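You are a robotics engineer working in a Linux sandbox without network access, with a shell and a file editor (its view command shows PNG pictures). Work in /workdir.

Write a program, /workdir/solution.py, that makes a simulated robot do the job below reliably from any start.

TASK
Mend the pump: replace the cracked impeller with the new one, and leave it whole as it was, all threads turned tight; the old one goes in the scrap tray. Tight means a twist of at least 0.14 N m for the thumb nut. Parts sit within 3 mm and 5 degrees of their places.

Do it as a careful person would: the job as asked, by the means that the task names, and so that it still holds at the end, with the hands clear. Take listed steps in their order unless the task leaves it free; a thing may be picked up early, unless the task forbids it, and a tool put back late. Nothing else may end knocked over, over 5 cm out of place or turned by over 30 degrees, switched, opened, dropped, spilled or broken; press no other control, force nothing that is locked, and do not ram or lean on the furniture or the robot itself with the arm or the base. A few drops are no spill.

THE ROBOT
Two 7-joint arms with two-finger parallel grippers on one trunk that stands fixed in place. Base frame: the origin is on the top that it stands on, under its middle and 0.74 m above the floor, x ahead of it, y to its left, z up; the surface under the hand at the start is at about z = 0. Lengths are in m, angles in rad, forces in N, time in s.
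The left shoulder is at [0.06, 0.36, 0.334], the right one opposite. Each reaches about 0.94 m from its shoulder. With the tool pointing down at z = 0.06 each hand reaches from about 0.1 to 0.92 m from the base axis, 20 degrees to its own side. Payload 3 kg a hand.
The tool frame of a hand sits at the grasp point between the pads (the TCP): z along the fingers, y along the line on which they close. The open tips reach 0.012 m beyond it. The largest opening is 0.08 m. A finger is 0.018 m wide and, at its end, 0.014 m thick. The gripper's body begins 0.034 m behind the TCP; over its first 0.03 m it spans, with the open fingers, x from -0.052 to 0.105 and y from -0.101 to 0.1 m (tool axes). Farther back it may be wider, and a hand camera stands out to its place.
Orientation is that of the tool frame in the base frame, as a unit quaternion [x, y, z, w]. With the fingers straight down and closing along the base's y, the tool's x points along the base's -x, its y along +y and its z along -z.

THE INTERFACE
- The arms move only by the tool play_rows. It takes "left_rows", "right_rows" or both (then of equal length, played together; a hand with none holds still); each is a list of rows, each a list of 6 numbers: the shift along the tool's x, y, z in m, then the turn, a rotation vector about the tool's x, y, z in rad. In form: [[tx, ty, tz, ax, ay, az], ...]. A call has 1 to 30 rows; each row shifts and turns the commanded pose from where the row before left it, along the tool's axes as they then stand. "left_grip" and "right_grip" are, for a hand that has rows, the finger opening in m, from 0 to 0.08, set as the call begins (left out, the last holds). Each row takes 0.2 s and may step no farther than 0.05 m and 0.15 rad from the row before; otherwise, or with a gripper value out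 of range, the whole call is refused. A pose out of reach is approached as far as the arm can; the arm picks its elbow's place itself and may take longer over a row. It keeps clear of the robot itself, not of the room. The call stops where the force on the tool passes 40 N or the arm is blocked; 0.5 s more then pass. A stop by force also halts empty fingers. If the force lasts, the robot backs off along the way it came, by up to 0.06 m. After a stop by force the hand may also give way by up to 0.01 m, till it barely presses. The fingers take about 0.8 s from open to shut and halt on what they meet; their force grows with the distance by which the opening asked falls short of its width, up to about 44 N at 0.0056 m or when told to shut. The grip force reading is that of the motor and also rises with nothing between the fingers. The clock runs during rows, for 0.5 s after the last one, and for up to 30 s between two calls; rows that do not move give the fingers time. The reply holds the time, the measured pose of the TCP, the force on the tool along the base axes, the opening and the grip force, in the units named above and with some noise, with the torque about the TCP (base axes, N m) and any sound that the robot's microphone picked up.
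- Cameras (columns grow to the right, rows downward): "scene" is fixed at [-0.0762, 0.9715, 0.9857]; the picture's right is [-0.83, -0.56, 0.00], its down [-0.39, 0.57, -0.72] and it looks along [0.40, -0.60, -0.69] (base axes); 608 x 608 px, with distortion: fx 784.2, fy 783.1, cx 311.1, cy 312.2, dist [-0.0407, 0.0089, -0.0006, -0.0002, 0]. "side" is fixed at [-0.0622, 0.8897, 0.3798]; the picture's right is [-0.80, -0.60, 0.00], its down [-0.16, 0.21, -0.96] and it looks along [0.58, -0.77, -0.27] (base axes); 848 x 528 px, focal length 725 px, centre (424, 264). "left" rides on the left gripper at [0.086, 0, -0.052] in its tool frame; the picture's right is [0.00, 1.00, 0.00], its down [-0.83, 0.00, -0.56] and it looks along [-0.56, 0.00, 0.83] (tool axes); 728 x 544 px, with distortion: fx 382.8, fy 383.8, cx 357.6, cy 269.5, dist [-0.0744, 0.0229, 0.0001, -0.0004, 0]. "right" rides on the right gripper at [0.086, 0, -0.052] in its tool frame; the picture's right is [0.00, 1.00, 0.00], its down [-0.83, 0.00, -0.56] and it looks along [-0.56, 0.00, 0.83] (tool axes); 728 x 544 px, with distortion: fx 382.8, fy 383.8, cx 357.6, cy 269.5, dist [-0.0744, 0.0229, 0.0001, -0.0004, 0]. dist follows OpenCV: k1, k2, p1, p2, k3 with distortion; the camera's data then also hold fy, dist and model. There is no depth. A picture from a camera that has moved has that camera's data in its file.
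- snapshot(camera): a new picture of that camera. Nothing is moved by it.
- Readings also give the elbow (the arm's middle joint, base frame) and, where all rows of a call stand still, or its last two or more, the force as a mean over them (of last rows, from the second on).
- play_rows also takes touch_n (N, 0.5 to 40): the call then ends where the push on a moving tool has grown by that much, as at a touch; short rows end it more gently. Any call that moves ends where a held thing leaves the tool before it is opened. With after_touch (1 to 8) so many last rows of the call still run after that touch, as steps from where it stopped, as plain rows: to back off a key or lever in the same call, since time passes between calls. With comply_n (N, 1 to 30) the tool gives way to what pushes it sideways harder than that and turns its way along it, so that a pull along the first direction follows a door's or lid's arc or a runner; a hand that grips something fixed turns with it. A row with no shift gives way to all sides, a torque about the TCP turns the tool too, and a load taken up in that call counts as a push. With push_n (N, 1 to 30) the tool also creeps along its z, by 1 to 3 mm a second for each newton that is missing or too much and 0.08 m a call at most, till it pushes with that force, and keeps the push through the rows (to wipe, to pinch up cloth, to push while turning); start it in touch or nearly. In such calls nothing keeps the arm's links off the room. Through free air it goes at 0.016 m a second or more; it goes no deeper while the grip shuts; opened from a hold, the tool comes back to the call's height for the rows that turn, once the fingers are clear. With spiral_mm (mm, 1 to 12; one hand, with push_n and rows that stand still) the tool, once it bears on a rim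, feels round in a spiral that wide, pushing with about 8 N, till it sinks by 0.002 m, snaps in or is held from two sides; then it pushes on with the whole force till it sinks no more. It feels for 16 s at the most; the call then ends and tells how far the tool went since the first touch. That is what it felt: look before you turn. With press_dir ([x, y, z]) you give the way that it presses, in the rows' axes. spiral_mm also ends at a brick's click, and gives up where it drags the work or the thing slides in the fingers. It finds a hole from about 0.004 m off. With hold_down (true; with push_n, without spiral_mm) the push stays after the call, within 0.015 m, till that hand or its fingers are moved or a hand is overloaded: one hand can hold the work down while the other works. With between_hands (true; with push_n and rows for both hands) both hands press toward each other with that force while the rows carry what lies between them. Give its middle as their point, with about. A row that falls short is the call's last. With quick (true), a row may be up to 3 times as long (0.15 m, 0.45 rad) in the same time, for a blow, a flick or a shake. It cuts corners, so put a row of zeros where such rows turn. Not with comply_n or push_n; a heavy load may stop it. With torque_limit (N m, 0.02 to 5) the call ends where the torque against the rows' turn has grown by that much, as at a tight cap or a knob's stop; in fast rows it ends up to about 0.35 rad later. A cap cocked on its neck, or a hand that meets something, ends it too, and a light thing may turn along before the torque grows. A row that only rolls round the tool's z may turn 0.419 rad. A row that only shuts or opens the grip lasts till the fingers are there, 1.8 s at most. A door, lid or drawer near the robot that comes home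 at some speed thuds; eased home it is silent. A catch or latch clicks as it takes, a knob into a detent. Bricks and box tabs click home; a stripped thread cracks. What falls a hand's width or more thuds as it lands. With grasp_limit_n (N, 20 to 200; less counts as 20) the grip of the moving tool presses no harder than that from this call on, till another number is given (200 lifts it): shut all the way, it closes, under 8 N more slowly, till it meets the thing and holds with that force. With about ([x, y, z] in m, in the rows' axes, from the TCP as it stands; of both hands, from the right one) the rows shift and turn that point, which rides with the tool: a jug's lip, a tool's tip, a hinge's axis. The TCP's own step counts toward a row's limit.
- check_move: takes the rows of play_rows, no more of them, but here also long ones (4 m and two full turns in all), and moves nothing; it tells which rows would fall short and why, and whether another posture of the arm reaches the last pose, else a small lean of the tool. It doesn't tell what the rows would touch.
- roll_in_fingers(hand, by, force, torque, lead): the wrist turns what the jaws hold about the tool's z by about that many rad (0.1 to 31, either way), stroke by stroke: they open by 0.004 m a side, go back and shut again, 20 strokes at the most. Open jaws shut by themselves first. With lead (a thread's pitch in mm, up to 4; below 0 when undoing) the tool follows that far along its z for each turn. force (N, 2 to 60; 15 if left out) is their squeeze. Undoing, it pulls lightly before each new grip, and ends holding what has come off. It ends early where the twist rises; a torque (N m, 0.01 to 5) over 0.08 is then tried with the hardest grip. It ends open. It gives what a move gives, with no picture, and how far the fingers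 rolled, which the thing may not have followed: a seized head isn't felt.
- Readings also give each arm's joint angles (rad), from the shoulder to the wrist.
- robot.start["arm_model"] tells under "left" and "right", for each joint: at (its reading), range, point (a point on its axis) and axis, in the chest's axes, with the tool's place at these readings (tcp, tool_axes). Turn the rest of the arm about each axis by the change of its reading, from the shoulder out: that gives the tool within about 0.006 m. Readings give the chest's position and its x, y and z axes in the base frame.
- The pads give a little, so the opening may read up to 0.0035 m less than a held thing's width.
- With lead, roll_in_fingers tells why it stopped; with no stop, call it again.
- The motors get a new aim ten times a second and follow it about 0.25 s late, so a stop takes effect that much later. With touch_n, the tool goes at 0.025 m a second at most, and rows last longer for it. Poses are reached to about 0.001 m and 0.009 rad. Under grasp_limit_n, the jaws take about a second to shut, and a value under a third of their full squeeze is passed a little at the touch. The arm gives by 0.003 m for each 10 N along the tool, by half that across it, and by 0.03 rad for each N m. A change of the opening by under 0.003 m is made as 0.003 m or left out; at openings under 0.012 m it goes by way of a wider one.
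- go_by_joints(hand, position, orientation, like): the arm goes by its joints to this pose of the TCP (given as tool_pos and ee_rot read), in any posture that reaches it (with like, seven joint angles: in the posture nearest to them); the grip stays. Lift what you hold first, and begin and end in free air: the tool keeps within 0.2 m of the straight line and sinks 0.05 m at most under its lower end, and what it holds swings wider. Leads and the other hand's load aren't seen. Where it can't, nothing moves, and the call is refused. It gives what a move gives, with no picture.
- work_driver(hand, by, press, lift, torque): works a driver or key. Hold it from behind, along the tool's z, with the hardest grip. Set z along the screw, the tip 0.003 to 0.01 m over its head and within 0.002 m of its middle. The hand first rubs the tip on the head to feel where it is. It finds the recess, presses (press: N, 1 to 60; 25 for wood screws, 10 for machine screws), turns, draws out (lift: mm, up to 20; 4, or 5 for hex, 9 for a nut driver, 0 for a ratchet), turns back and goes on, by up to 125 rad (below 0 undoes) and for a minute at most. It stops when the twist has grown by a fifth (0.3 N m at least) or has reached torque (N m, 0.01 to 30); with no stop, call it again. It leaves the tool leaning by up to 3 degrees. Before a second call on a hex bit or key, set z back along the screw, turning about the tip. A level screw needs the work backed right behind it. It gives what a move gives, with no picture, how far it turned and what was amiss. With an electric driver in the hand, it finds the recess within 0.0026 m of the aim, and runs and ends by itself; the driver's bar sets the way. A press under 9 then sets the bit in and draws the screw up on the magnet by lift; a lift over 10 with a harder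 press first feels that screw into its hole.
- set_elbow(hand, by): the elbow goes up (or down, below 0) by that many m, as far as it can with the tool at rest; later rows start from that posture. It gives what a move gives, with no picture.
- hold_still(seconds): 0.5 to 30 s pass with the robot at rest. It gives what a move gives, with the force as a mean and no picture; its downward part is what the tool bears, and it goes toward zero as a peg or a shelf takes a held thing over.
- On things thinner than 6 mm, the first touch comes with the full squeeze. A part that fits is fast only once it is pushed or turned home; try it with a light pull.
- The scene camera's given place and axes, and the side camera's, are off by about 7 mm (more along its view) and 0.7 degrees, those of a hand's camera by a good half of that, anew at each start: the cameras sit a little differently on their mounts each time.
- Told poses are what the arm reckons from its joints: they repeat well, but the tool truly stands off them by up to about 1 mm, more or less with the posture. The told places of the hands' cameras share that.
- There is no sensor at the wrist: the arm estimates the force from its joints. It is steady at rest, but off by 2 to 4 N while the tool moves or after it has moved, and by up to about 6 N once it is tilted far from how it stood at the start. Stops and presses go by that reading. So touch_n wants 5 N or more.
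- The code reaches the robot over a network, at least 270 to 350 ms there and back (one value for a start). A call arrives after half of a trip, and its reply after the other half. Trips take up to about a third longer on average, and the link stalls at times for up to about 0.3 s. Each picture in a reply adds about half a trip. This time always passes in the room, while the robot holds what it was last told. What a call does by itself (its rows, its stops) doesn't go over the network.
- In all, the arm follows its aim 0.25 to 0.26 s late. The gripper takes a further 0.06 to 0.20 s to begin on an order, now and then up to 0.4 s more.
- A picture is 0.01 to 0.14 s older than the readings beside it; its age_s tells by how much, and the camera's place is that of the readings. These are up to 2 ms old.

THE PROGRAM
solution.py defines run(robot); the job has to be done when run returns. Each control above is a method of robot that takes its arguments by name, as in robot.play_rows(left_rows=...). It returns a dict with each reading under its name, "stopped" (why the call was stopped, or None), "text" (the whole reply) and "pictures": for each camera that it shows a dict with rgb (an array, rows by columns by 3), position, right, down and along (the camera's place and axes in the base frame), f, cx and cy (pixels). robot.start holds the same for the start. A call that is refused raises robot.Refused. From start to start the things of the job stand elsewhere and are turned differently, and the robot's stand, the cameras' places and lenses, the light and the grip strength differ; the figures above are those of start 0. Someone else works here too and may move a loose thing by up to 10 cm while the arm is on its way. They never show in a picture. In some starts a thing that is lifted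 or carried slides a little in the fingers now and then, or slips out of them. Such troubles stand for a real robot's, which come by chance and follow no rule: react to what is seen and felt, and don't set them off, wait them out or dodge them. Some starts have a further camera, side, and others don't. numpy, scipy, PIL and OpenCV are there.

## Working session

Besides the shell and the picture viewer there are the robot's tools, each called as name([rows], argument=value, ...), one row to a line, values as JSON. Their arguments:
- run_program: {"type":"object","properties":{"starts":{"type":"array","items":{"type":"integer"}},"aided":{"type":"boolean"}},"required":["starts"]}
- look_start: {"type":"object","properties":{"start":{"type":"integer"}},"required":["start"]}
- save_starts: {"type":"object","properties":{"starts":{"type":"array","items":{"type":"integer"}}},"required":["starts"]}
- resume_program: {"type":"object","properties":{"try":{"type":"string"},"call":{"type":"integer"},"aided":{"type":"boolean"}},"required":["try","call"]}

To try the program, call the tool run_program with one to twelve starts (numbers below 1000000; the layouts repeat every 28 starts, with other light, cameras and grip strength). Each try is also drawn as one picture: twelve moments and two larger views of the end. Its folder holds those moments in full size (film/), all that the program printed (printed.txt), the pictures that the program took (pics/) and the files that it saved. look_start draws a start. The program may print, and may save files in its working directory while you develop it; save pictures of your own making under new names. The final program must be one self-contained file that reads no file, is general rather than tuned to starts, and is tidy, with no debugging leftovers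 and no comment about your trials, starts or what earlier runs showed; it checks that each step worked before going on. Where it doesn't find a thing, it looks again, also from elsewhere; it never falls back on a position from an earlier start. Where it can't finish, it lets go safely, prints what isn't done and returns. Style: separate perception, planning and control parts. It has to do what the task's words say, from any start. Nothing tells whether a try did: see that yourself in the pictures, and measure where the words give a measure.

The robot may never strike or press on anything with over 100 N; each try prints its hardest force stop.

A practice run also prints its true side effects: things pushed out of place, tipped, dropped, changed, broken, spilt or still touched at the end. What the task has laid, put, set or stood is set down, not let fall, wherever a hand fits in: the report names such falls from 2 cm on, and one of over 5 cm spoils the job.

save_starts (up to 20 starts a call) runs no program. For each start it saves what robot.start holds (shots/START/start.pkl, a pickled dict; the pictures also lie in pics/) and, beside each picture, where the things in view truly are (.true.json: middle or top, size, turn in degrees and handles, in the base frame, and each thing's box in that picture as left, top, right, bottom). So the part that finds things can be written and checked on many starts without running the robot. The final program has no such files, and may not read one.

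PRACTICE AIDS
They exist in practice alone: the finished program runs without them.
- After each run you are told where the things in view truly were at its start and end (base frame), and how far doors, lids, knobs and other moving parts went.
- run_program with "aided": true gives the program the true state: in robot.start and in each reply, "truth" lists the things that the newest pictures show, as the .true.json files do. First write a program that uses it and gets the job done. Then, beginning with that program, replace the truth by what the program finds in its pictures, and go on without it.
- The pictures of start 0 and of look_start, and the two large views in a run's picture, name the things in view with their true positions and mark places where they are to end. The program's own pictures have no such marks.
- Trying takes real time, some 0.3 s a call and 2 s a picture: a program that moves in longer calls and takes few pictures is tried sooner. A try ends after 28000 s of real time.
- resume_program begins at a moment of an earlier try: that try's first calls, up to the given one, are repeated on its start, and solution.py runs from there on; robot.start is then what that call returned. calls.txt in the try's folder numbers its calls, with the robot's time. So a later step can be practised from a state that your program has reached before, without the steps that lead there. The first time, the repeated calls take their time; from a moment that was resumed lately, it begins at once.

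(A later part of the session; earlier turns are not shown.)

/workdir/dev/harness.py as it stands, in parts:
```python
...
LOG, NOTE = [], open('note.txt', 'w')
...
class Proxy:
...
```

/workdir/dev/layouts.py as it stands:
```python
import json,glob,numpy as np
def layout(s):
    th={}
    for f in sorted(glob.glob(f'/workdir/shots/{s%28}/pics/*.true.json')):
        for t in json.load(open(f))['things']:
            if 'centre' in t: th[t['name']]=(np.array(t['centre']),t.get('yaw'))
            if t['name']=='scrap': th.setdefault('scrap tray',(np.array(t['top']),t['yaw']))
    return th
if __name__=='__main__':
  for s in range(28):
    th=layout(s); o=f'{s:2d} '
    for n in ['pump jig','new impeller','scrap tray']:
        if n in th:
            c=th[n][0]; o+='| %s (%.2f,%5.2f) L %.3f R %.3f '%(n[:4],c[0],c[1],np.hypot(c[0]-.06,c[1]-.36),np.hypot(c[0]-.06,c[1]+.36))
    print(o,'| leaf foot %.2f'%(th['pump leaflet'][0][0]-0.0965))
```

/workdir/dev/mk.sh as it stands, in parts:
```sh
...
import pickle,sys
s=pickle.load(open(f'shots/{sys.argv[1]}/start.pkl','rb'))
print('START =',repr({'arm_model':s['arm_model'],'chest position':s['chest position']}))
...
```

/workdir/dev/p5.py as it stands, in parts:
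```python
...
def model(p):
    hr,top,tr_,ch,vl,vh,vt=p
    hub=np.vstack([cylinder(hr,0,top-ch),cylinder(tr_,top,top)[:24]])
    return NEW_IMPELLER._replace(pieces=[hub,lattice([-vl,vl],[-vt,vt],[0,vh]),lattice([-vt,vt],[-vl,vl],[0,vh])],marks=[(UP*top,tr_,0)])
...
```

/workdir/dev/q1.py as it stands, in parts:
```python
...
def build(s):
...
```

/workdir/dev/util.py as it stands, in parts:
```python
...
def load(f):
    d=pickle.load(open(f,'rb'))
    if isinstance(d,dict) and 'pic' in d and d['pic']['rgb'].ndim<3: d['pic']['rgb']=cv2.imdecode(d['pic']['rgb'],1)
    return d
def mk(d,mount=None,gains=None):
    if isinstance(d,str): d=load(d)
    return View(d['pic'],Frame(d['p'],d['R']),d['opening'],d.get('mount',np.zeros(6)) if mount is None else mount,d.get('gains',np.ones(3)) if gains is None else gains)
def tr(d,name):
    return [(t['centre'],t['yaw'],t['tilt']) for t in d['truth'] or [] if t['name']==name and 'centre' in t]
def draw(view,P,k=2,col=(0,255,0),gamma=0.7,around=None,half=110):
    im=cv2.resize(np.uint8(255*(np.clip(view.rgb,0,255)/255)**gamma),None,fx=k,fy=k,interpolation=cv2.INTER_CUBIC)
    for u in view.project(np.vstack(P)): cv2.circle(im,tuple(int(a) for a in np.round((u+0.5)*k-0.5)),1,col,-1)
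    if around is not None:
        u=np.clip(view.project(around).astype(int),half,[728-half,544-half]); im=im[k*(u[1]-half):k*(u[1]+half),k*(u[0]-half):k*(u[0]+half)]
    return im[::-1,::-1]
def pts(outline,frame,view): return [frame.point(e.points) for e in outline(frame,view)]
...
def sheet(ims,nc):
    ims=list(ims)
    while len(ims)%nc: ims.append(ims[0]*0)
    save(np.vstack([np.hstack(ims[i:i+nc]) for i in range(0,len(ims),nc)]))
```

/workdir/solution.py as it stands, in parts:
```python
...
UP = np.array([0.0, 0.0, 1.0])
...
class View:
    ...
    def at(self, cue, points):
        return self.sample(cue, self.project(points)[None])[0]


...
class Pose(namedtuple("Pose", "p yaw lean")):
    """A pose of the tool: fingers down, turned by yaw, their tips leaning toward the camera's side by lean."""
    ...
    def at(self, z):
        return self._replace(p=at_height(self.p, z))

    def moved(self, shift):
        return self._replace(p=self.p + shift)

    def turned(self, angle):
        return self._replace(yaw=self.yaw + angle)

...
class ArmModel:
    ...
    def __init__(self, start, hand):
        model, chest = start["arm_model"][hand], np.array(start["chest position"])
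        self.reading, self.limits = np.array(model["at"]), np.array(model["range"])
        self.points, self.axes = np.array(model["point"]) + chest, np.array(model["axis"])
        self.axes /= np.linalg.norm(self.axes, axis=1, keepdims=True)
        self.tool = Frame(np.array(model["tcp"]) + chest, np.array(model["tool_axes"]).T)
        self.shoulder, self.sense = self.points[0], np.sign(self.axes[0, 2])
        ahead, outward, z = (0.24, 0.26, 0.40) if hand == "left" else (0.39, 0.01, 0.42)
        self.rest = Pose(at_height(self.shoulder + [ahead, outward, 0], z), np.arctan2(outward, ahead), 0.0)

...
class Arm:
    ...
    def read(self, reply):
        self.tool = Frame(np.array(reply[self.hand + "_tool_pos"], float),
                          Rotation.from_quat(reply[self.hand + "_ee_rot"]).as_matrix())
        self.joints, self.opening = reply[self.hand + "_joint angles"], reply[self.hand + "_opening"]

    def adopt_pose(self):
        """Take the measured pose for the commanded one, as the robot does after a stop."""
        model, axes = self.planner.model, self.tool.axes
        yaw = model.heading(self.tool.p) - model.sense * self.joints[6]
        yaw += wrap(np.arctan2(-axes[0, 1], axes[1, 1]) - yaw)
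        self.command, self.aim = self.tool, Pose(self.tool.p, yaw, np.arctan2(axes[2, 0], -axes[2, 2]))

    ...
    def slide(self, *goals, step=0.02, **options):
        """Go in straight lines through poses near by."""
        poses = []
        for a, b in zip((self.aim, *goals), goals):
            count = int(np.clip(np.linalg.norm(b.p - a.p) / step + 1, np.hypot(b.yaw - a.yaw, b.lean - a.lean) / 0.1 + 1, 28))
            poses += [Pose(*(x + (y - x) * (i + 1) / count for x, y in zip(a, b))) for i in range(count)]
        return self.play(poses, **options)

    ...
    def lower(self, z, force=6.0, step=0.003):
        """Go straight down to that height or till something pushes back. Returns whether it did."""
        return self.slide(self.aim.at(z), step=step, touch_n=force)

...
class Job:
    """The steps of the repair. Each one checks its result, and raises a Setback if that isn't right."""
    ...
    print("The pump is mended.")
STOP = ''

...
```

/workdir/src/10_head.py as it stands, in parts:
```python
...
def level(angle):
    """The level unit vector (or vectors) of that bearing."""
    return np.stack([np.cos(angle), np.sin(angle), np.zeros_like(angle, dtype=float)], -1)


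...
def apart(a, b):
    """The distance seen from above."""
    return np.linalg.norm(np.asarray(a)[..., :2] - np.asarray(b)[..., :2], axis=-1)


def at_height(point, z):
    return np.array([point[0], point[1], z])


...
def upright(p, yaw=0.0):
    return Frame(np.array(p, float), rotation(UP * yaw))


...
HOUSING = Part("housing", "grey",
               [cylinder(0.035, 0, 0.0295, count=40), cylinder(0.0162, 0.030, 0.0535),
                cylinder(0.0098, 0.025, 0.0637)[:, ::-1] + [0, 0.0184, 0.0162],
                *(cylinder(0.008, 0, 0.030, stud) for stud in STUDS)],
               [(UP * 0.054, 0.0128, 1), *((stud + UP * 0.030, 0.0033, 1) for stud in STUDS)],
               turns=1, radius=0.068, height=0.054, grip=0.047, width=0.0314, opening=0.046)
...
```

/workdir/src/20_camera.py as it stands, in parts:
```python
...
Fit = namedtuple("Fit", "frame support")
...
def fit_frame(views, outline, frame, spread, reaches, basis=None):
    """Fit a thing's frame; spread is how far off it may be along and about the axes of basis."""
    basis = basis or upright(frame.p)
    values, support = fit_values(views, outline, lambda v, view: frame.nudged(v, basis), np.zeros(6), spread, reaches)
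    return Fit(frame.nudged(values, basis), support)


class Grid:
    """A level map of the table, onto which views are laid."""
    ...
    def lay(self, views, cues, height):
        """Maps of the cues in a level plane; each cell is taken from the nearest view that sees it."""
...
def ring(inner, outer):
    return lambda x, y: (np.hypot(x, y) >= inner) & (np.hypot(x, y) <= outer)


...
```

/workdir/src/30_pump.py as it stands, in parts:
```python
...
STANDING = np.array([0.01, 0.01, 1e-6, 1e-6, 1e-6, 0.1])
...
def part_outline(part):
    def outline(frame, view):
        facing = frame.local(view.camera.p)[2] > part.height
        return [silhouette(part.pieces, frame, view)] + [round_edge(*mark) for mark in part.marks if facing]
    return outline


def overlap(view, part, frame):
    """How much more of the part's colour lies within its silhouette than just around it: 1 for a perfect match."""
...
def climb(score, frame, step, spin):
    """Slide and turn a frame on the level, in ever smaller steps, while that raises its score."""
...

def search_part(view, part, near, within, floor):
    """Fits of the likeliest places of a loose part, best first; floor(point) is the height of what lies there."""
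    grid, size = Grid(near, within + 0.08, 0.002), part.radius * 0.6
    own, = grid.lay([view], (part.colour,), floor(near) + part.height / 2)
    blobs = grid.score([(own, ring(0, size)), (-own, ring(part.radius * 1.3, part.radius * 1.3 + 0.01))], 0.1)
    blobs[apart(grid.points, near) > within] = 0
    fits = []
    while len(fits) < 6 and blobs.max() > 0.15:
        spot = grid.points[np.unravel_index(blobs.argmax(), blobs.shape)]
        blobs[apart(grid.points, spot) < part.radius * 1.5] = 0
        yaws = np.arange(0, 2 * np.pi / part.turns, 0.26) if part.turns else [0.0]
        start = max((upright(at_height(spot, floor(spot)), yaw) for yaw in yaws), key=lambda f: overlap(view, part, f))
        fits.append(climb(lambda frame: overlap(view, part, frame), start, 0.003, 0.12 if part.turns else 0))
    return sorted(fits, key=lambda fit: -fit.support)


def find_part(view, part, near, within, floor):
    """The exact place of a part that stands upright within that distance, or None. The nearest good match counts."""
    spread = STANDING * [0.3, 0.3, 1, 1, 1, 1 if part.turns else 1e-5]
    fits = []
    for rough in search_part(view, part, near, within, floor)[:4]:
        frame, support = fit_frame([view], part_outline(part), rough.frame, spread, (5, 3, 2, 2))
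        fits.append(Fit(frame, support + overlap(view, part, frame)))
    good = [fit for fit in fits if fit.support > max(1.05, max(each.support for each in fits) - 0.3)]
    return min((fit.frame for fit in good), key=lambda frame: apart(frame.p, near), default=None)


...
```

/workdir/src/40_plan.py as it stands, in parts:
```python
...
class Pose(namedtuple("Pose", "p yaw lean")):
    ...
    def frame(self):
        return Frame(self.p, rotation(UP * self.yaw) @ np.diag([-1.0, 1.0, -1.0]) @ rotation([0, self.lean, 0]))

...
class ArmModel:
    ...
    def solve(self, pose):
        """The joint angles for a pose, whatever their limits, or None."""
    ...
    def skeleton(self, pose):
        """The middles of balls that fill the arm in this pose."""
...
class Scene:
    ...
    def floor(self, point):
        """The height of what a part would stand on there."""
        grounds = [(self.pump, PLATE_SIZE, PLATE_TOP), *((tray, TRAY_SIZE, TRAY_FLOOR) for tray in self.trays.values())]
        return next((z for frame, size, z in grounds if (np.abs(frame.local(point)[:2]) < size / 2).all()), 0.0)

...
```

View /workdir/pics/a.png

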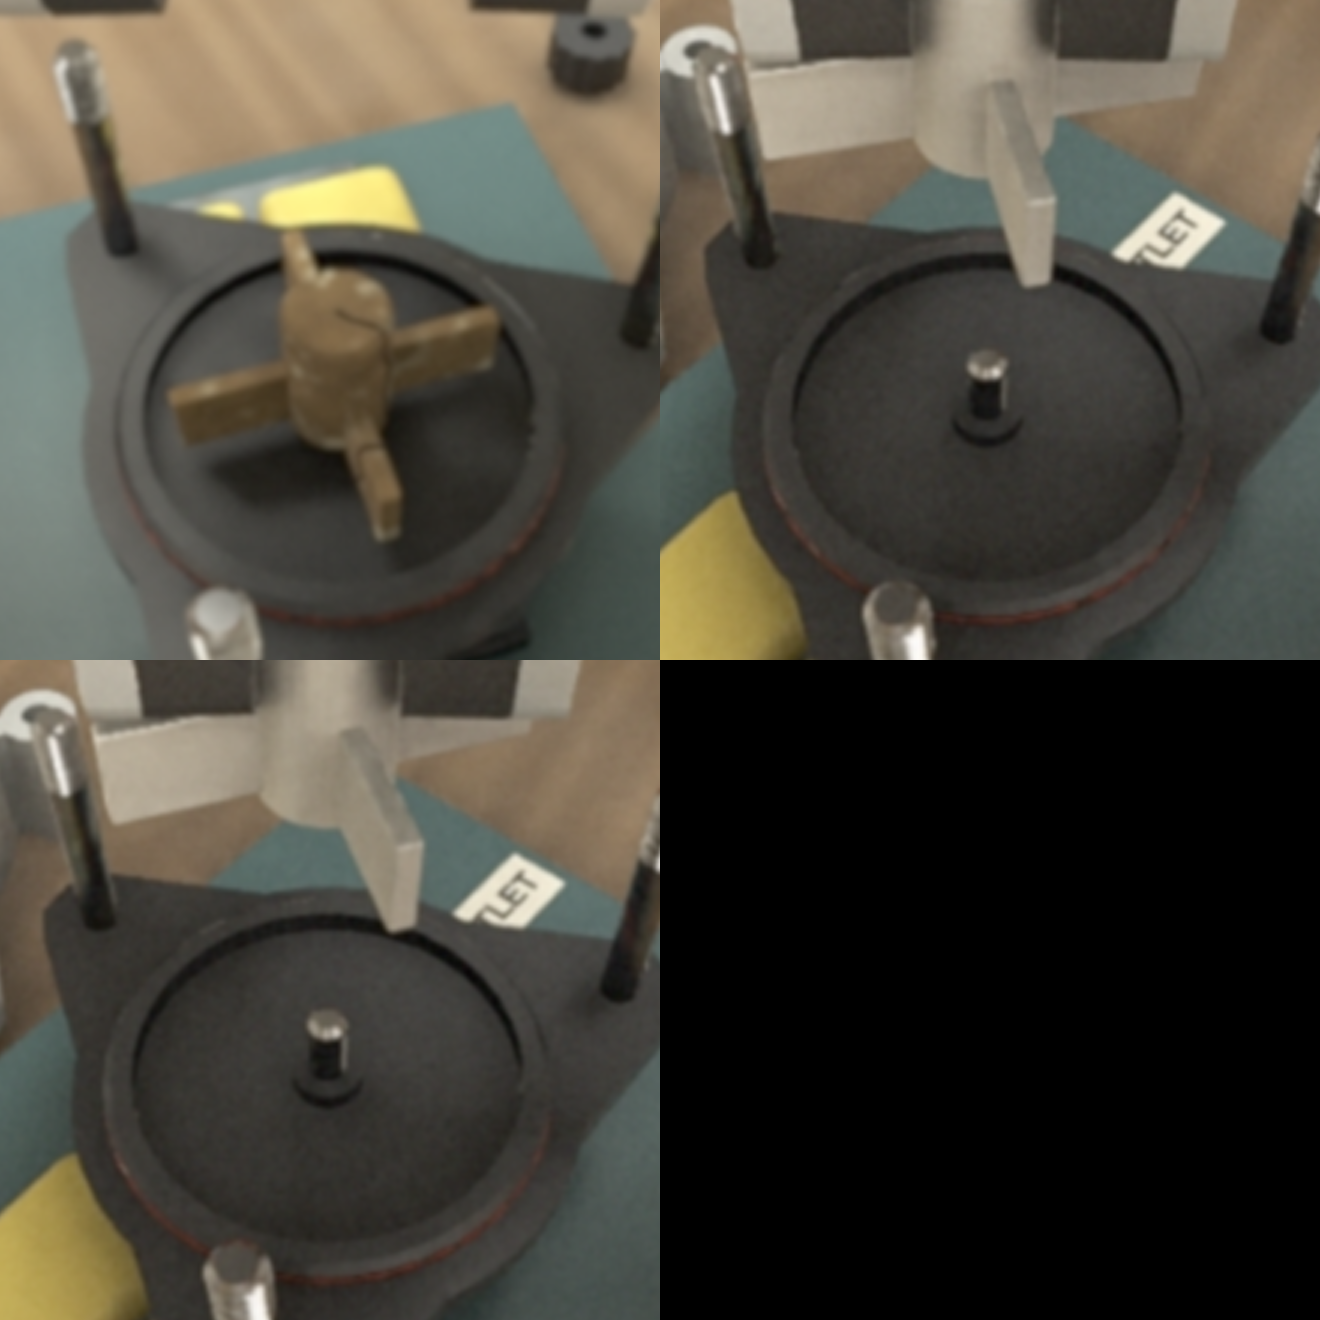

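```bash
cd /workdir; cat > dev/mkr.sh <<'E'
#!/bin/bash
# mkr.sh script start : resume experiment on top of src
cd /workdir
cat src/[1-6]*.py > solution.py
echo "STOP = ''" >> solution.py; cat dev/harness.py >> solution.py
python - "$2" >> solution.py <<'P'
import pickle,sys
s=pickle.load(open(f'shots/{sys.argv[1]}/start.pkl','rb'))
print('START =',repr({'arm_model':s['arm_model']}))
P
cat >> solution.py <<'P'
def truth(r, name, near=None):
    t = [t for t in r.get('truth', []) if t['name'] == name and 'centre' in t]
    if near is not None: t = sorted(t, key=lambda t: np.linalg.norm(np.array(t['centre'][:2]) - near[:2]))
    return (t[0]['centre'], t[0]['yaw'], t[0]['tilt']) if t else None
def run(robot):
    P = Proxy(robot); P.start = dict(robot.start, **START)
    try: experiment(P, Job(P))
    finally: pickle.dump(LOG, open('log.pkl', 'wb'))
P
cat $1 >> solution.py
python -m py_compile solution.py
E
chmod +x dev/mkr.sh
cat > dev/e1.py <<'E'
def experiment(P, job):
    A = job.arms[0]
    c = np.array([.2551, -.0404, 0]); yaw = -1.12
    def st(): 
        t = truth(P.last, 'new impeller'); j = truth(P.last, 'pump jig')
        return 'p%s F%s y%d t%d jig%s%s' % (np.round((A.tool.p - c) * 1e3, 1), np.array(P.last['left_contact_force']), t[1], t[2], j[0][:2], ' SNAP' if 'snap' in P.last['text'] else '')
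    def begin(d, y=yaw):
        A.slide(A.aim.at(0.098), step=0.002)
        A.slide(Pose(c + [d[0] * 1e-3, d[1] * 1e-3, 0.098], y, 0.0), step=0.002)
        A.lower(0.085, 6.0, 0.002); s = st()
        return A.tool.p[2] > 0.088, s
    for name in ('twist', 'push', 'spiral'):
        for d in ((0, 0), (1, 0), (-1, 0), (0, 1), (0, -1), (1.3, 1.3)):
            stuck, s = begin(d)
            print(name, d, s)
            if not stuck: continue
            if name == 'twist':
                a = A.aim
                A.slide(a.moved(UP * -0.003), step=0.002); s0 = st()
                A.slide(a.moved(UP * -0.003).turned(0.3), a.moved(UP * -0.003).turned(-0.3), a.moved(UP * -0.003)); s1 = st()
                A.lower(0.085, 6.0, 0.002)
                print('     ', s0, '|', s1, '|', st())
            if name == 'push':
                A.lower(0.085, 14.0, 0.002); print('     ', st())
            if name == 'spiral':
                r = P.play_rows(left_rows=[[0] * 6] * 2, push_n=8, spiral_mm=3); A.read(r); A.adopt_pose()
                print('     ', st(), [l for l in r['text'].split('\n') if not l.startswith(('left_', 'right_', 'chest', 'truth'))])
E
dev/mkr.sh dev/e1.py 9; sed -n 255,262p runs/020_start9/calls.txt | cut -c1-150
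```

```text
255 613.3 s play_rows
256 614.8 s play_rows
257 616.5 s play_rows
258 618.6 s play_rows
259 621.8 s go_by_joints
260 622.2 s snapshot
261 623.8 s play_rows
262 627.3 s play_rows
```

resume_program(try="020_start9", call=259, aided=true)

```text
start 9: the program ran to its end; ended at 788 s after 80 calls; force stops 0; side effects: dp impeller is still touched; picture: runs/021_start9/film.png
truly, at the start (base frame, m): pump jig middle [0.256, -0.041, 0.047], turned -104.0 degrees; pump housing middle [0.264, -0.051, 0.081], turned -104.0 degrees; new impeller middle [0.423, 0.304, 0.015], turned -86.0 degrees; thumb nut middle [0.301, -0.053, 0.091], turned -104.0 degrees; thumb nut middle [0.244, 0.003, 0.091], turned -104.0 degrees; thumb nut middle [0.224, -0.074, 0.091], turned -104.0 degrees; scrap top [0.388, -0.297, 0.004], turned -86.0 degrees; scrap tray middle [0.388, -0.297, 0.01], turned -86.0 degrees; pump leaflet middle [0.588, -0.046, 0.133], turned -90.0 degrees; spares tray middle [0.435, 0.27, 0.01], turned -86.0 degrees
truly, at the end (base frame, m): pump jig middle [0.255, -0.041, 0.047], turned -104.0 degrees; pump housing middle [0.38, -0.079, 0.027], turned 132.0 degrees; new impeller middle [0.256, -0.041, 0.069], turned 135.0 degrees; thumb nut middle [0.165, 0.06, 0.007], turned -71.0 degrees; thumb nut middle [0.182, -0.16, 0.007], turned 34.0 degrees; thumb nut middle [0.373, 0.041, 0.007], turned -96.0 degrees; cracked impeller middle [0.386, -0.297, 0.015], turned -151.0 degrees; scrap top [0.388, -0.297, 0.004], turned -86.0 degrees; scrap tray middle [0.388, -0.297, 0.01], turned -86.0 degrees; pump leaflet middle [0.588, -0.046, 0.133], turned -90.0 degrees; spares tray middle [0.435, 0.27, 0.01], turned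 -86.0 degrees
.2] F[-0.9  0.7  1.1] y131 t3 jig[0.255, -0.041]
      p[ 0.8 -0.7 85.2] F[-1.7 -0.4  0.9] y133 t2 jig[0.255, -0.041]
push (1.3, 1.3) p[ 1.5  2.  93.2] F[-0.6  0.9  0.4] y134 t2 jig[0.255, -0.041]
      p[ 1.7  1.8 93.2] F[-0.8  2.2  2. ] y134 t2 jig[0.255, -0.041]
spiral (0, 0) p[ 0.6  0.  85.4] F[-1.2 -1.9  3. ] y134 t0 jig[0.255, -0.041]
spiral (1, 0) p[ 1.5  0.9 92.4] F[-1.   0.7  1.3] y134 t1 jig[0.255, -0.041]
      p[ 0.9 -0.1 83.4] F[-1.8  1.4  1.1] y134 t1 jig[0.255, -0.041] ['time_s: 746.7', "left joints allow a turn about the tool's z of: [4.363, -2.793]", 'the left tool went since the first touch: [-0.0005, -0.0001, -0.0085]', 'stopped in row 2 (left hand): it sank and bears again, or is held from two sides; the commanded pose is now the measured one']
spiral (-1, 0) p[ 0.  -0.3 91.2] F[-0.3  1.7  2. ] y135 t0 jig[0.255, -0.041]
      p[-0.1 -0.3 83.5] F[-0.5  0.4  3.6] y135 t1 jig[0.255, -0.041] ['time_s: 756.3', "left joints allow a turn about the tool's z of: [4.363, -2.793]", 'the left tool went since the first touch: [0.0004, -0.0001, -0.0082]', 'stopped in row 2 (left hand): it sank and bears again, or is held from two sides; the commanded pose is now the measured one']
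spiral (0, 1) p[ 0.   0.5 91.7] F[-0.9  1.2  0.7] y135 t1 jig[0.255, -0.041]
      p[ 0.9  0.  83.1] F[-1.4  0.7  1.8] y135 t0 jig[0.255, -0.041] ['time_s: 768.5', "left joints allow a turn about the tool's z of: [4.363, -2.793]", 'the left tool went since the first touch: [0.0004, -0.0003, 0.0]', 'stopped in row 2 (left hand): it sank and bears again, or is held from two sides; the commanded pose is now the measured one']
spiral (0, -1) p[ 0.2 -1.4 92.3] F[-1.7  1.8  1.4] y135 t0 jig[0.255, -0.041]
      p[ 0.3 -0.4 83.1] F[-2.3  2.1  3.5] y135 t0 jig[0.255, -0.041] ['time_s: 778.2', "left joints allow a turn about the tool's z of: [4.363, -2.793]", 'the left tool went since the first touch: [0.0001, 0.0013, -0.009]', 'stopped in row 2 (left hand): it sank and bears again, or is held from two sides; the commanded pose is now the measured one']
spiral (1.3, 1.3) p[ 1.   0.8 92.1] F[-1.4  0.8  2.7] y135 t0 jig[0.255, -0.041]
      p[ 0.6 -0.2 83.2] F[-1.   1.2  2.2] y135 t0 jig[0.255, -0.041] ['time_s: 787.9', "left joints allow a turn about the tool's z of: [4.363, -2.793]", 'the left tool went since the first touch: [-0.0008, -0.0006, -0.0088]', 'stopped in row 2 (left hand): it sank and bears again, or is held from two sides; the commanded pose is now the measured one']
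```

```bash
cd /workdir; cut -c1-220 runs/021_start9/printed.txt | head -26
```

```text
twist (0, 0) p[ 0.4 -0.3 85.3] F[-2.4 -0.5  1.5] y129 t0 jig[0.255, -0.041]
twist (1, 0) p[ 0.8  0.1 92. ] F[-1.1  0.   1.6] y129 t0 jig[0.255, -0.041]
      p[ 0.7 -0.2 91.7] F[-4.8  0.6  8.5] y129 t0 jig[0.255, -0.041] | p[ 0.5 -0.1 88.8] F[-4.2 -1.2  0.8] y129 t0 jig[0.255, -0.041] | p[ 0.7 -0.3 88.5] F[-1.8  0.7  1.4] y129 t0 jig[0.255, -0.041]
twist (-1, 0) p[-0.1  0.  91. ] F[-0.4  1.7  1.7] y129 t1 jig[0.255, -0.041]
      p[-0.1  0.4 88.7] F[0.2 0.  2.7] y129 t2 jig[0.255, -0.041] | p[-0.1  0.4 88.4] F[ 0.2 -0.6  1.1] y129 t2 jig[0.255, -0.041] | p[ 0.  -0.1 85.5] F[-0.2  0.7  0.4] y129 t2 jig[0.255, -0.041]
twist (0, 1) p[ 0.2  0.7 91.4] F[-0.3  0.9  2. ] y129 t3 jig[0.255, -0.041]
      p[ 0.2  0.5 89.1] F[-2.7  0.1  3.1] y129 t3 jig[0.255, -0.041] | p[ 0.1  0.5 89. ] F[-2.9 -1.8  1.1] y129 t3 jig[0.255, -0.041] | p[ 0.2  0.4 86.2] F[-2.8 -3.3  3.4] y129 t3 jig[0.255, -0.041]
twist (0, -1) p[ 0.1 -0.7 92.9] F[-2.1  1.7  0.1] y129 t4 jig[0.255, -0.041]
      p[ 0.2 -0.4 92.5] F[-2.9  3.9  5.1] y129 t4 jig[0.255, -0.041] | p[ 0.3 -0.1 90.2] F[-0.4  1.1  0.7] y129 t1 jig[0.255, -0.041] | p[ 0.5 -0.5 84.9] F[-3.1  2.7  1.7] y129 t0 jig[0.255, -0.041]
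twist (1.3, 1.3) p[ 1.6  0.6 92.7] F[-1.9  1.5  1.9] y129 t0 jig[0.255, -0.041]
      p[ 1.7  0.7 92.7] F[-4.  -0.6  8.5] y129 t0 jig[0.255, -0.041] | p[ 0.5  0.5 91.9] F[-7.  -1.6  6. ] y129 t0 jig[0.255, -0.041] | p[ 0.7  0.8 92.2] F[-3.1 -2.3  2.6] y129 t0 jig[0.255, -0.041]
push (0, 0) p[ 0.5  0.  91.1] F[-1.5  1.6  1.2] y130 t1 jig[0.255, -0.041]
      p[ 0.3  0.  84.8] F[-1.3  0.9  1.2] y130 t1 jig[0.255, -0.041]
push (1, 0) p[ 0.9  0.4 92.2] F[-0.3  0.6  2.4] y130 t1 jig[0.255, -0.041]
      p[ 0.7  0.3 92. ] F[-1.2  0.8  3.3] y130 t1 jig[0.255, -0.041]
push (-1, 0) p[-0.1  0.2 91.5] F[-0.7  0.9  2.3] y130 t1 jig[0.255, -0.041]
      p[ 0.   0.2 85.4] F[-1.5  0.2  1.6] y130 t2 jig[0.255, -0.041]
push (0, 1) p[-0.1  0.7 91.2] F[-1.5  1.3  1.3] y131 t4 jig[0.255, -0.041]
      p[ 0.2  0.5 86.2] F[-4.7 -0.9  4.5] y131 t3 jig[0.255, -0.041]
push (0, -1) p[ 0.   0.4 92.2] F[-0.9  0.7  1.1] y131 t3 jig[0.255, -0.041]
      p[ 0.8 -0.7 85.2] F[-1.7 -0.4  0.9] y133 t2 jig[0.255, -0.041]
push (1.3, 1.3) p[ 1.5  2.  93.2] F[-0.6  0.9  0.4] y134 t2 jig[0.255, -0.041]
      p[ 1.7  1.8 93.2] F[-0.8  2.2  2. ] y134 t2 jig[0.255, -0.041]
spiral (0, 0) p[ 0.6  0.  85.4] F[-1.2 -1.9  3. ] y134 t0 jig[0.255, -0.041]
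spiral (1, 0) p[ 1.5  0.9 92.4] F[-1.   0.7  1.3] y134 t1 jig[0.255, -0.041]
      p[ 0.9 -0.1 83.4] F[-1.8  1.4  1.1] y134 t1 jig[0.255, -0.041] ['time_s: 746.7', "left joints allow a turn about the tool's z of: [4.363, -2.793]", 'the left tool went since the first touch: [-0.0005, -0.0001, -0.0
```

```bash
cd /workdir; tail -22 runs/020_start17/note.txt | cut -c1-160; python dev/lg.py 020_start17 228 260 "cracked" | cut -c1-200; grep -n "go_by" runs/020_start17/calls.txt | tail -5; tail -5 runs/020_start17/calls.txt
```

```text
== take off thumb nut 1 call 22 t 42.9
   25 refine_pump  [ 0.1749 -0.1413 -0.    ] yaw -78.6 tilt 0.0
   80 shows_ground wood True
   84 find_part thumb nut [ 0.2534 -0.0229  0.    ] yaw -0.0 tilt 0.0
== take off thumb nut 2 call 84 t 204.7
   88 refine_pump  [ 0.178  -0.1402 -0.    ] yaw -77.5 tilt 0.0
   143 shows_ground wood True
   147 find_part thumb nut [ 0.2025  0.0073 -0.    ] yaw -0.0 tilt 0.0
== take off thumb nut 3 call 147 t 350.0
   151 refine_pump  [ 0.1777 -0.1406 -0.    ] yaw -77.5 tilt 0.0
   206 shows_ground wood True
   210 find_part thumb nut [0.2528 0.027  0.    ] yaw 0.0 tilt 0.0
== take off the housing call 210 t 500.7
   214 refine_pump  [ 0.1774 -0.1407 -0.    ] yaw -77.6 tilt 0.0
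   223 shows_ground wood True
   227 find_part housing None
== put the cracked impeller in the scrap tray call 227 t 536.4
   231 refine_pump  [ 0.1773 -0.1406 -0.    ] yaw -77.7 tilt 0.0
SETBACK call 238 a move was refused: it found no way there; nothing moved
== let go call 252 t 576.0
SETBACK call 254 a move was refused: it found no way there; nothing moved
== draw the hands clear call 258 t 581.3
228 l grip [ 0.3126 -0.1119  0.082 ] e[-0.1  0.2  0.3] y-3.04 l-0.00 F[ 1.9  1.  -0.8] Mz-0.05 op0.0263 T[0.177, -0.14, 0.068] -78 0
229 l travel [ 0.3124 -0.1117  0.1124] e[-0.3  0.4  0.7] y-3.04 l-0.00 F[ 1.2  0.4 -0.8] Mz-0.12 op0.0263 T[0.177, -0.14, 0.068] -78 0
230 l J [ 0.1777 -0.1419  0.1398] e[ 0.   0.1 -0.2] y-1.34 l0.15 F[ 2.   0.6 -0.9] Mz-0.13 op0.0263 T[0.177, -0.14, 0.068] -78 0
231 look lift_off>hover T[0.177, -0.14, 0.068] -78 0
232 l lift_off [ 0.1778 -0.142   0.1399] e[ 0.2 -0.1 -0.1] y-1.34 l0.15 F[ 2.1  0.5 -0.9] Mz-0.12 op0.0263 T[0.177, -0.14, 0.068] -78 0
233 l lower [ 0.1776 -0.1423  0.0834] e[ 0.  -0.4  0.6] y-1.34 l0.15 F[ 1.  -0.1  0.9] Mz-0.09 op0.0263 T[0.177, -0.14, 0.068] -78 0
234 l grip [ 0.1776 -0.1421  0.083 ] e[ 0.  -0.2  0.2] y-1.34 l0.15 F[0.1 0.9 0.2] Mz-0.14 op0.0127 T[0.177, -0.14, 0.068] -78 0
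235 l rise [ 0.1775 -0.1425  0.0969] e[-0.1 -0.6  0.1] y-1.34 l0.15 F[ 1.   0.3 -0.8] Mz-0.06 op0.0127 heard: pop T[0.177, -0.14, 0.081] -78 0
236 l rise [ 0.1779 -0.1425  0.1308] e[ 0.3 -0.6  0. ] y-1.34 l0.15 F[-0.4  0.1 -0.3] Mz0.05 op0.0127 T[0.178, -0.14, 0.115] -78 0
237 l travel [ 0.178  -0.1423  0.1451] e[ 0.4 -0.4  0.1] y-3.14 l0.15 F[1.8 0.5 0. ] Mz0.07 op0.0127 T[0.178, -0.14, 0.13] -78 0
239 l recover [ 0.1778 -0.1422  0.1604] e[ 0.2 -0.3  0.4] y-2.51 l0.15 F[-0.3  0.6 -2.3] Mz-0.13 op0.0127 T[0.177, -0.14, 0.145] -78 0
241 l recover [ 0.1778 -0.1423  0.1602] e[ 0.2 -0.4  0.2] y-2.51 l0.15 F[-0.2  0.6 -2.3] Mz-0.14 op0.0127 T[0.177, -0.14, 0.145] -78 0
243 l recover [ 0.1778 -0.1423  0.1602] e[ 0.2 -0.4  0.2] y-2.51 l0.15 F[-0.3  0.6 -2.3] Mz-0.13 op0.0127 T[0.177, -0.14, 0.145] -78 0
245 l recover [ 0.1778 -0.1423  0.1602] e[ 0.2 -0.4  0.2] y-2.51 l0.15 F[-0.3  0.6 -2.3] Mz-0.14 op0.0127 T[0.177, -0.14, 0.145] -78 0
247 l recover [ 0.1778 -0.1423  0.1602] e[ 0.2 -0.4  0.2] y-2.51 l0.15 F[-0.3  0.6 -2.3] Mz-0.15 op0.0127 T[0.177, -0.14, 0.145] -78 0
249 l recover [ 0.1778 -0.1423  0.1602] e[ 0.2 -0.4  0.2] y-2.51 l0.15 F[-0.3  0.6 -2.2] Mz-0.14 op0.0127 T[0.177, -0.14, 0.145] -78 0
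251 l recover [ 0.1778 -0.1423  0.1602] e[ 0.2 -0.4  0.2] y-2.51 l0.15 F[-0.3  0.6 -2.2] Mz-0.14 op0.0127 T[0.177, -0.14, 0.145] -78 0
253 l recover [ 0.1778 -0.1423  0.1602] e[ 0.2 -0.4  0.2] y-2.51 l0.15 F[-0.2  0.6 -2.2] Mz-0.12 op0.0127 T[0.177, -0.14, 0.145] -78 0
255 l recover [ 0.1778 -0.1423  0.1602] e[ 0.2 -0.4  0.2] y-2.51 l0.15 F[-0.2  0.6 -2.2] Mz-0.13 op0.0127 T[0.177, -0.14, 0.145] -78 0
257 l recover [ 0.1778 -0.1423  0.1602] e[ 0.2 -0.4  0.2] y-2.51 l0.15 F[-0.3  0.6 -2.3] Mz-0.12 op0.0127 T[0.177, -0.14, 0.145] -78 0
259 l J [0.2995 0.6198 0.4   ] e[-0.5  0.   0. ] y0.83 l0.00 F[ 1.3 -0.8 -0.3] Mz-0.01 op0.0123 T[0.3, 0.62, 0.382] 47 8
204:204 489.3 s go_by_joints
213:213 507.4 s go_by_joints
221:221 525.2 s go_by_joints
230:230 543.8 s go_by_joints
248:248 586.6 s go_by_joints
244 576.0 s play_rows
245 577.8 s play_rows
246 579.5 s play_rows
247 581.3 s play_rows
248 586.6 s go_by_joints
```

View /workdir/runs/020_start17/film.png

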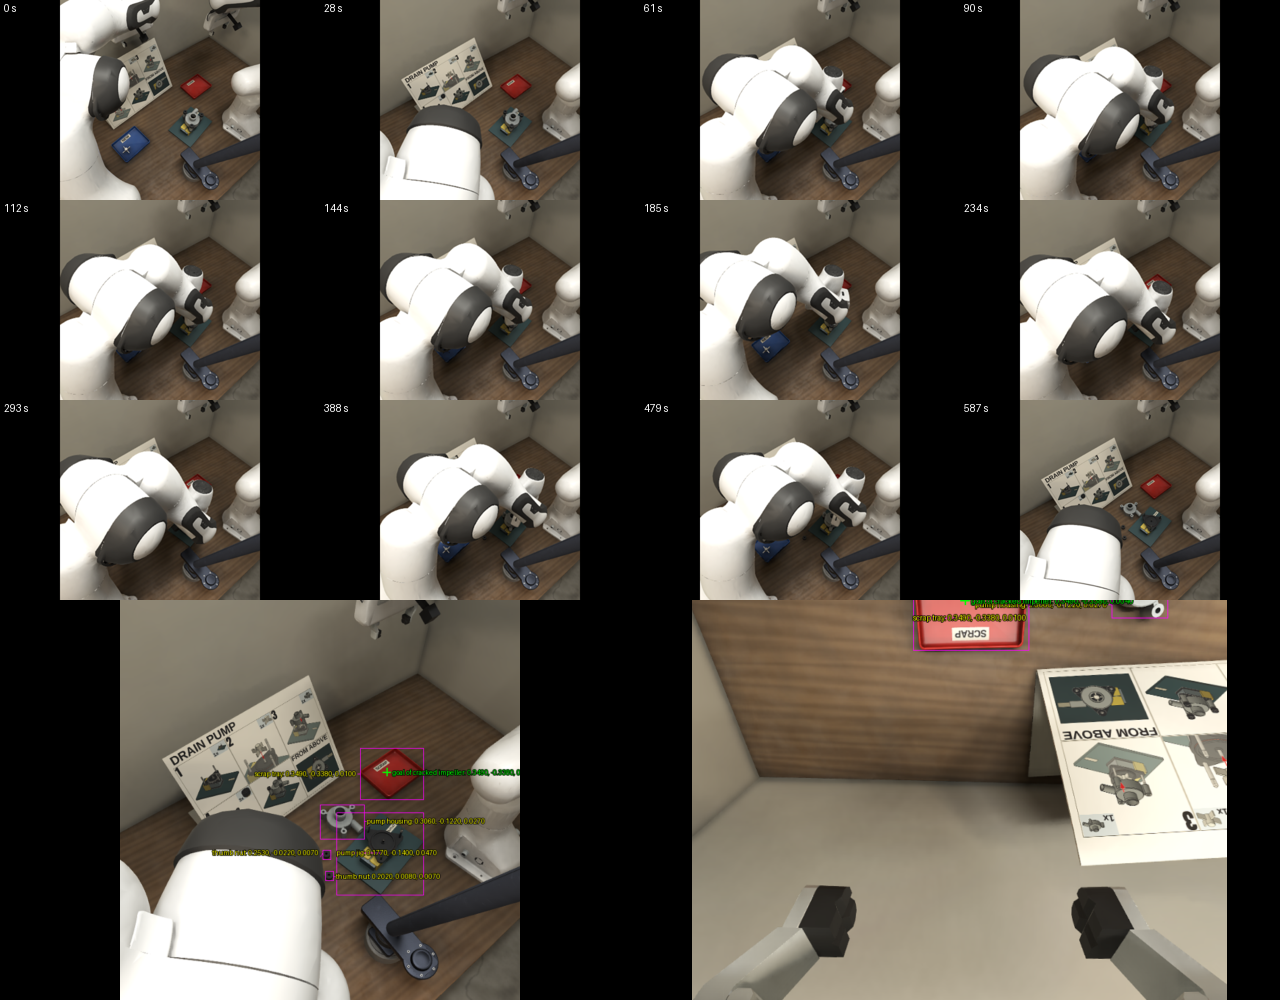

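```bash
cd /workdir; python - <<'E'
exec(open('dev/q1.py').read().split("if __name__")[0])
L=load('runs/020_start17/log.pkl')
for e in L:
    if e['n'] in (230,237,239,259): print(e['n'],e['name'],e['goal'],e['r']['left_joint angles'],e['r']['right_joint angles'],e['r']['right_tool_pos'],e['r']['left_elbow'],e['kw'] if e['name']!='play_rows' else '')
sc,PL=build(17); P=PL['left']
for e in L:
    if e['n'] in (237,239):
        g=Pose(*e['goal']); q=P.model.solve(g); print(q,P.model.limits.T)
        sk=P.model.skeleton(g); print('to other',np.linalg.norm(sk[:,None]-P.other,axis=2).min())
E
tail -12 runs/020_start2/note.txt | cut -c1-150; sed -n 228,244p runs/020_start17/calls.txt
```

```text
230 go_by_joints (array([ 0.1777, -0.142 ,  0.14  ]), np.float64(-1.3404720125795127), 0.15) [1.342, 0.271, 0.0, 2.232, -0.003, 0.787, -0.002] [0.017, -0.536, 0.007, 2.37, 0.003, 1.306, -0.003] [0.4498, -0.3502, 0.4201] [0.0971, 0.2001, 0.6172] {'hand': 'left', 'position': [0.17766969906181754, -0.14202082839692684, 0.14], 'orientation': [0.6194247320415266, 0.7814720342426235, 0.04654415794316082, -0.058720544899898156], 'like': [1.340470625434166, 0.270163367016067, 0.0, 2.231295999794675, -3.7469938750183596e-05, 0.7902488542028635, 7.474623345149484e-05]}
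237 play_rows (array([ 0.348 , -0.3325,  0.145 ]), np.float64(-3.138219235268858), np.float64(0.1465873828367194)) [1.321, 0.26, 0.019, 2.231, -0.009, 0.798, 0.01] [0.017, -0.536, 0.007, 2.37, 0.003, 1.306, -0.003] [0.4498, -0.3502, 0.4201] [0.0981, 0.2041, 0.6181] 
239 play_rows (array([ 0.2213, -0.3129,  0.126 ]), np.float64(-2.5115646876038777), np.float64(0.1465873828367194)) [1.318, 0.23, 0.023, 2.227, -0.009, 0.833, 0.01] [0.017, -0.536, 0.007, 2.37, 0.003, 1.306, -0.003] [0.4498, -0.3502, 0.4201] [0.096, 0.2118, 0.6229] 
259 go_by_joints (array([0.3   , 0.6198, 0.4   ]), np.float64(0.8253768505207384), 0.0) [-0.822, -0.651, -0.002, 2.505, -0.003, 1.29, 0.002] [0.017, -0.536, 0.007, 2.37, 0.003, 1.306, -0.003] [0.4498, -0.3501, 0.4202] [-0.026, 0.2678, 0.6349] {'hand': 'left', 'position': [0.3, 0.6198, 0.4], 'orientation': [-0.4010734953016306, 0.9160458784179606, 0.0, 0.0], 'like': [-0.8253875915729831, -0.6510551926863715, 0.0, 2.5056491007424637, -1.9903640286572022e-05, 1.2871140547046103, 2.932852650709181e-05]}
[ 1.2025  0.8128  0.      1.3476 -0.1704  0.9356 -1.8375] [[-2.8623 -1.7279 -2.8623  0.1047 -2.8623 -0.576  -3.6477]
 [ 2.8623  1.7279  2.8623  3.0369  2.8623  3.1241  2.0769]]
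to other 0.21066380053479114
[ 1.3631  0.7107  0.      1.5549 -0.1654  0.943  -1.0466] [[-2.8623 -1.7279 -2.8623  0.1047 -2.8623 -0.576  -3.6477]
 [ 2.8623  1.7279  2.8623  3.0369  2.8623  3.1241  2.0769]]
to other 0.14070696691633713
SETBACK call 265 there is no free way for the hand
   267 search_tray blue [0.276 0.366 0.   ] yaw 59.0 tilt 0.0
   267 find_part new impeller [0.2858 0.4022 0.004 ] yaw 58.4 tilt 0.0
SETBACK call 269 there is no free way for the hand
   271 search_tray blue [0.277 0.367 0.   ] yaw 59.0 tilt 0.0
   271 find_part new impeller [0.2858 0.4024 0.004 ] yaw 58.6 tilt 0.0
SETBACK call 273 there is no free way for the hand
   275 search_tray blue [0.2765 0.3665 0.    ] yaw 59.0 tilt 0.0
   275 find_part new impeller [0.2857 0.4021 0.004 ] yaw 58.5 tilt 0.0
SETBACK call 277 there is no free way for the hand
== let go call 277 t 671.4
== draw the hands clear call 277 t 671.4
228 538.8 s play_rows
229 540.1 s play_rows
230 543.8 s go_by_joints
231 544.1 s snapshot
232 545.4 s play_rows
233 548.5 s play_rows
234 550.1 s play_rows
235 553.7 s play_rows
236 557.0 s play_rows
237 558.5 s play_rows
238 560.4 s play_rows
239 567.3 s play_rows
240 569.0 s play_rows
241 570.7 s play_rows
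242 572.4 s play_rows
243 574.2 s play_rows
244 576.0 s play_rows
```

```bash
cd /workdir; python - <<'E'
exec(open('dev/q1.py').read().split("if __name__")[0])
for s in range(28):
    try: sc,PL=build(s)
    except KeyError as e: print(s,'missing',e); continue
    f=lambda p:'(%.2f,%5.2f) L%.2f R%.2f'%(p[0],p[1],apart(p,PL['left'].model.shoulder),apart(p,PL['right'].model.shoulder))
    print('%2d pump'%s,f(sc.pump.p),'| new',f(sc.new.place.p),'| scrap',f(sc.trays['red'].p),'| leaflet %.2f %.2f'%tuple(sc.leaflet.p[:2]))
E
```

```text
 0 pump (0.28, 0.13) L0.32 R0.54 | new (0.35, 0.39) L0.29 R0.81 | scrap (0.34,-0.19) L0.62 R0.33 | leaflet 0.47 0.07
 1 pump (0.26,-0.05) L0.46 R0.37 | new (0.40, 0.24) L0.36 R0.69 | scrap (0.39,-0.32) L0.76 R0.33 | leaflet 0.52 -0.11
 2 pump (0.23, 0.07) L0.33 R0.47 | new (0.28, 0.40) L0.23 R0.79 | scrap (0.30,-0.14) L0.55 R0.33 | leaflet 0.41 0.17
 3 pump (0.40, 0.10) L0.43 R0.58 | new (0.38, 0.40) L0.32 R0.82 | scrap (0.38,-0.18) L0.63 R0.36 | leaflet 0.52 0.09
 4 pump (0.22, 0.06) L0.34 R0.45 | new (0.29, 0.38) L0.23 R0.78 | scrap (0.26,-0.17) L0.57 R0.27 | leaflet 0.40 0.07
 5 pump (0.22,-0.03) L0.42 R0.37 | new (0.26, 0.23) L0.24 R0.63 | scrap (0.27,-0.28) L0.68 R0.23 | leaflet 0.41 -0.03
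 6 pump (0.20,-0.03) L0.41 R0.36 | new (0.40, 0.26) L0.36 R0.71 | scrap (0.30,-0.29) L0.70 R0.25 | leaflet 0.46 -0.09
 7 pump (0.21,-0.08) L0.47 R0.31 | new (0.39, 0.27) L0.34 R0.71 | scrap (0.44,-0.35) L0.81 R0.38 | leaflet 0.51 0.01
 8 pump (0.30, 0.07) L0.38 R0.49 | new (0.36, 0.37) L0.31 R0.79 | scrap (0.36,-0.21) L0.65 R0.34 | leaflet 0.50 0.07
 9 pump (0.26,-0.04) L0.45 R0.37 | new (0.42, 0.30) L0.37 R0.76 | scrap (0.39,-0.30) L0.73 R0.33 | leaflet 0.49 -0.05
10 pump (0.23,-0.01) L0.40 R0.39 | new (0.35, 0.34) L0.29 R0.76 | scrap (0.29,-0.23) L0.64 R0.26 | leaflet 0.46 -0.01
11 pump (0.20, 0.07) L0.32 R0.45 | new (0.28, 0.42) L0.23 R0.81 | scrap (0.33,-0.19) L0.61 R0.32 | leaflet 0.40 0.14
12 pump (0.19, 0.02) L0.36 R0.40 | new (0.29, 0.32) L0.23 R0.72 | scrap (0.27,-0.27) L0.67 R0.23 | leaflet 0.40 0.05
13 pump (0.20,-0.01) L0.40 R0.38 | new (0.38, 0.22) L0.35 R0.66 | scrap (0.40,-0.29) L0.73 R0.35 | leaflet 0.52 -0.08
14 pump (0.21, 0.11) L0.29 R0.49 | new (0.28, 0.40) L0.22 R0.79 | scrap (0.30,-0.15) L0.57 R0.32 | leaflet 0.40 0.00
15 pump (0.21, 0.07) L0.33 R0.46 | new (0.34, 0.33) L0.29 R0.74 | scrap (0.32,-0.22) L0.64 R0.29 | leaflet 0.45 0.06
16 pump (0.22,-0.03) L0.42 R0.37 | new (0.42, 0.29) L0.37 R0.74 | scrap (0.40,-0.24) L0.68 R0.36 | leaflet 0.53 -0.06
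17 pump (0.17,-0.14) L0.51 R0.25 | new (0.26, 0.19) L0.26 R0.59 | scrap (0.35,-0.34) L0.76 R0.29 | leaflet 0.42 -0.02
18 pump (0.17,-0.10) L0.47 R0.28 | new (0.33, 0.28) L0.28 R0.69 | scrap (0.40,-0.31) L0.75 R0.35 | leaflet 0.46 0.03
19 pump (0.32,-0.07) L0.50 R0.39 | new (0.41, 0.20) L0.38 R0.66 | scrap (0.40,-0.39) L0.82 R0.34 | leaflet 0.52 -0.13
20 pump (0.32, 0.07) L0.39 R0.50 | new (0.39, 0.35) L0.33 R0.78 | scrap (0.35,-0.20) L0.63 R0.33 | leaflet 0.51 -0.05
21 pump (0.29, 0.04) L0.39 R0.46 | new (0.37, 0.31) L0.31 R0.73 | scrap (0.38,-0.22) L0.66 R0.35 | leaflet 0.53 0.01
22 pump (0.22, 0.05) L0.35 R0.44 | new (0.33, 0.32) L0.27 R0.73 | scrap (0.35,-0.20) L0.63 R0.33 | leaflet 0.47 0.04
23 pump (0.31, 0.02) L0.42 R0.46 | new (0.35, 0.30) L0.30 R0.72 | scrap (0.32,-0.31) L0.72 R0.27 | leaflet 0.45 -0.04
24 pump (0.16,-0.07) L0.44 R0.31 | new (0.27, 0.23) L0.24 R0.63 | scrap (0.29,-0.34) L0.74 R0.24 | leaflet 0.42 -0.02
25 pump (0.34, 0.10) L0.38 R0.54 | new (0.38, 0.35) L0.32 R0.79 | scrap (0.34,-0.19) L0.62 R0.33 | leaflet 0.51 0.10
26 pump (0.18, 0.09) L0.30 R0.46 | new (0.32, 0.37) L0.26 R0.77 | scrap (0.25,-0.23) L0.62 R0.23 | leaflet 0.41 -0.04
27 pump (0.23, 0.02) L0.38 R0.42 | new (0.36, 0.28) L0.31 R0.71 | scrap (0.35,-0.30) L0.72 R0.29 | leaflet 0.47 0.06
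```

```bash
cd /workdir; python - <<'E'
import re
p='src/30_pump.py'; s=open(p).read()
old=s[s.index("def search_part("):s.index("def find_part(")]
new='''def search_part(view, part, near, within, floor):
    """Fits of the likeliest places of a loose part, best first; floor(point) is the height of what lies there."""
    score = partial(overlap, view, part)
    grid, size = Grid(near, within + 0.08, 0.002), part.radius * 0.6
    own, = grid.lay([view], (part.colour,), floor(near) + part.height / 2)
    blobs = grid.score([(own, ring(0, size)), (-own, ring(part.radius * 1.3, part.radius * 1.3 + 0.01))], 0.1)
    blobs[apart(grid.points, near) > within] = 0
    yaws = np.arange(0, 2 * np.pi / part.turns, np.pi / 12) if part.turns else [0.0]
    fits = []
    while len(fits) < 6 and blobs.max() > 0.15:
        spot = grid.points[np.unravel_index(blobs.argmax(), blobs.shape)]
        blobs[apart(grid.points, spot) < part.radius * 1.5] = 0
        fit = Fit(upright(at_height(spot, floor(spot))), 0.0)
        for _ in range(3):
            fit = climb(score, max((upright(fit.frame.p, fit.frame.yaw + yaw) for yaw in yaws), key=score),
                        0.003, 0.12 if part.turns else 0)
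        fits.append(fit)
    return sorted(fits, key=lambda fit: -fit.support)


'''
open(p,'w').write(s.replace(old,new))
E
python - <<'E'
exec(open('/workdir/dev/util.py').read())
ims=[]
for f in ['020_start9/v0228','020_start9/v0435','020_start17/v0227']+[x[14:-4] for x in sorted(glob.glob('/workdir/runs/020_start2/v02[0-4]*.pkl'))]:
    d=load(f'/workdir/runs/{f}.pkl'); 
    if 'set_down' not in d['stack'] and 'pick_up' not in d['stack']: continue
    if d['item']: continue
    t=tr(d,'pump housing')
    if not t: continue
    v=mk(d); c=np.array(t[0][0]); yaw=np.radians(t[0][1]); near=at_height(c-0.0135*level(yaw+0.2),0)
    if apart(near,d['p'])>0.03: continue
    t0=time.time(); r=search_part(v,HOUSING,near,0.02,lambda p:0.0)
    ff=fit_frame([v],part_outline(HOUSING),r[0].frame,STANDING*[.3,.3,1,1,1,1],(5,3,2,2))
    print(f,t,near,[(x.frame.p,round(np.degrees(x.frame.yaw)),round(x.support,2)) for x in r],ff.frame.p,np.degrees(ff.frame.yaw),ff.support,overlap(v,HOUSING,ff.frame),'%.1fs'%(time.time()-t0))
    ims.append(draw(v,pts(part_outline(HOUSING),ff.frame,v),k=1))
    ims.append(np.uint8(np.dstack([v.cues['grey']*255]*2+[v.cues['seen']*128]))[::-1,::-1])
sheet(ims,2)
E
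```

```text
020_start9/v0228 [([0.38, -0.079, 0.027], 132.0, 0)] [ 0.3908 -0.087   0.    ] [(array([ 0.3918, -0.0785,  0.    ]), 132, 0.95)] [ 0.392  -0.0786  0.    ] 132.12051246943741 0.8883720930232558 0.9578906893730164 0.1s
020_start9/v0435 [([0.38, -0.079, 0.027], 132.0, 0)] [ 0.3908 -0.087   0.    ] [(array([ 0.3928, -0.079 ,  0.    ]), 132, 0.93)] [ 0.3932 -0.0794  0.    ] 132.25257035530694 0.7624434389140271 0.9459223747253418 0.1s
020_start17/v0227 [([0.306, -0.122, 0.027], -175.0, 0)] [ 0.3189 -0.1182  0.    ] [(array([ 0.3077, -0.1167,  0.    ]), 15, 0.55)] [ 0.3083 -0.117   0.    ] 15.81780700105098 0.14955357142857142 0.5466446876525879 0.2s
020_start2/v0227 [([0.101, 0.165, 0.027], 149.0, 0)] [0.1137 0.1605 0.    ] [(array([0.1122, 0.1687, 0.    ]), 148, 0.94)] [0.1123 0.1683 0.    ] 148.46432124985506 0.8580786026200873 0.9358459115028381 0.2s
```

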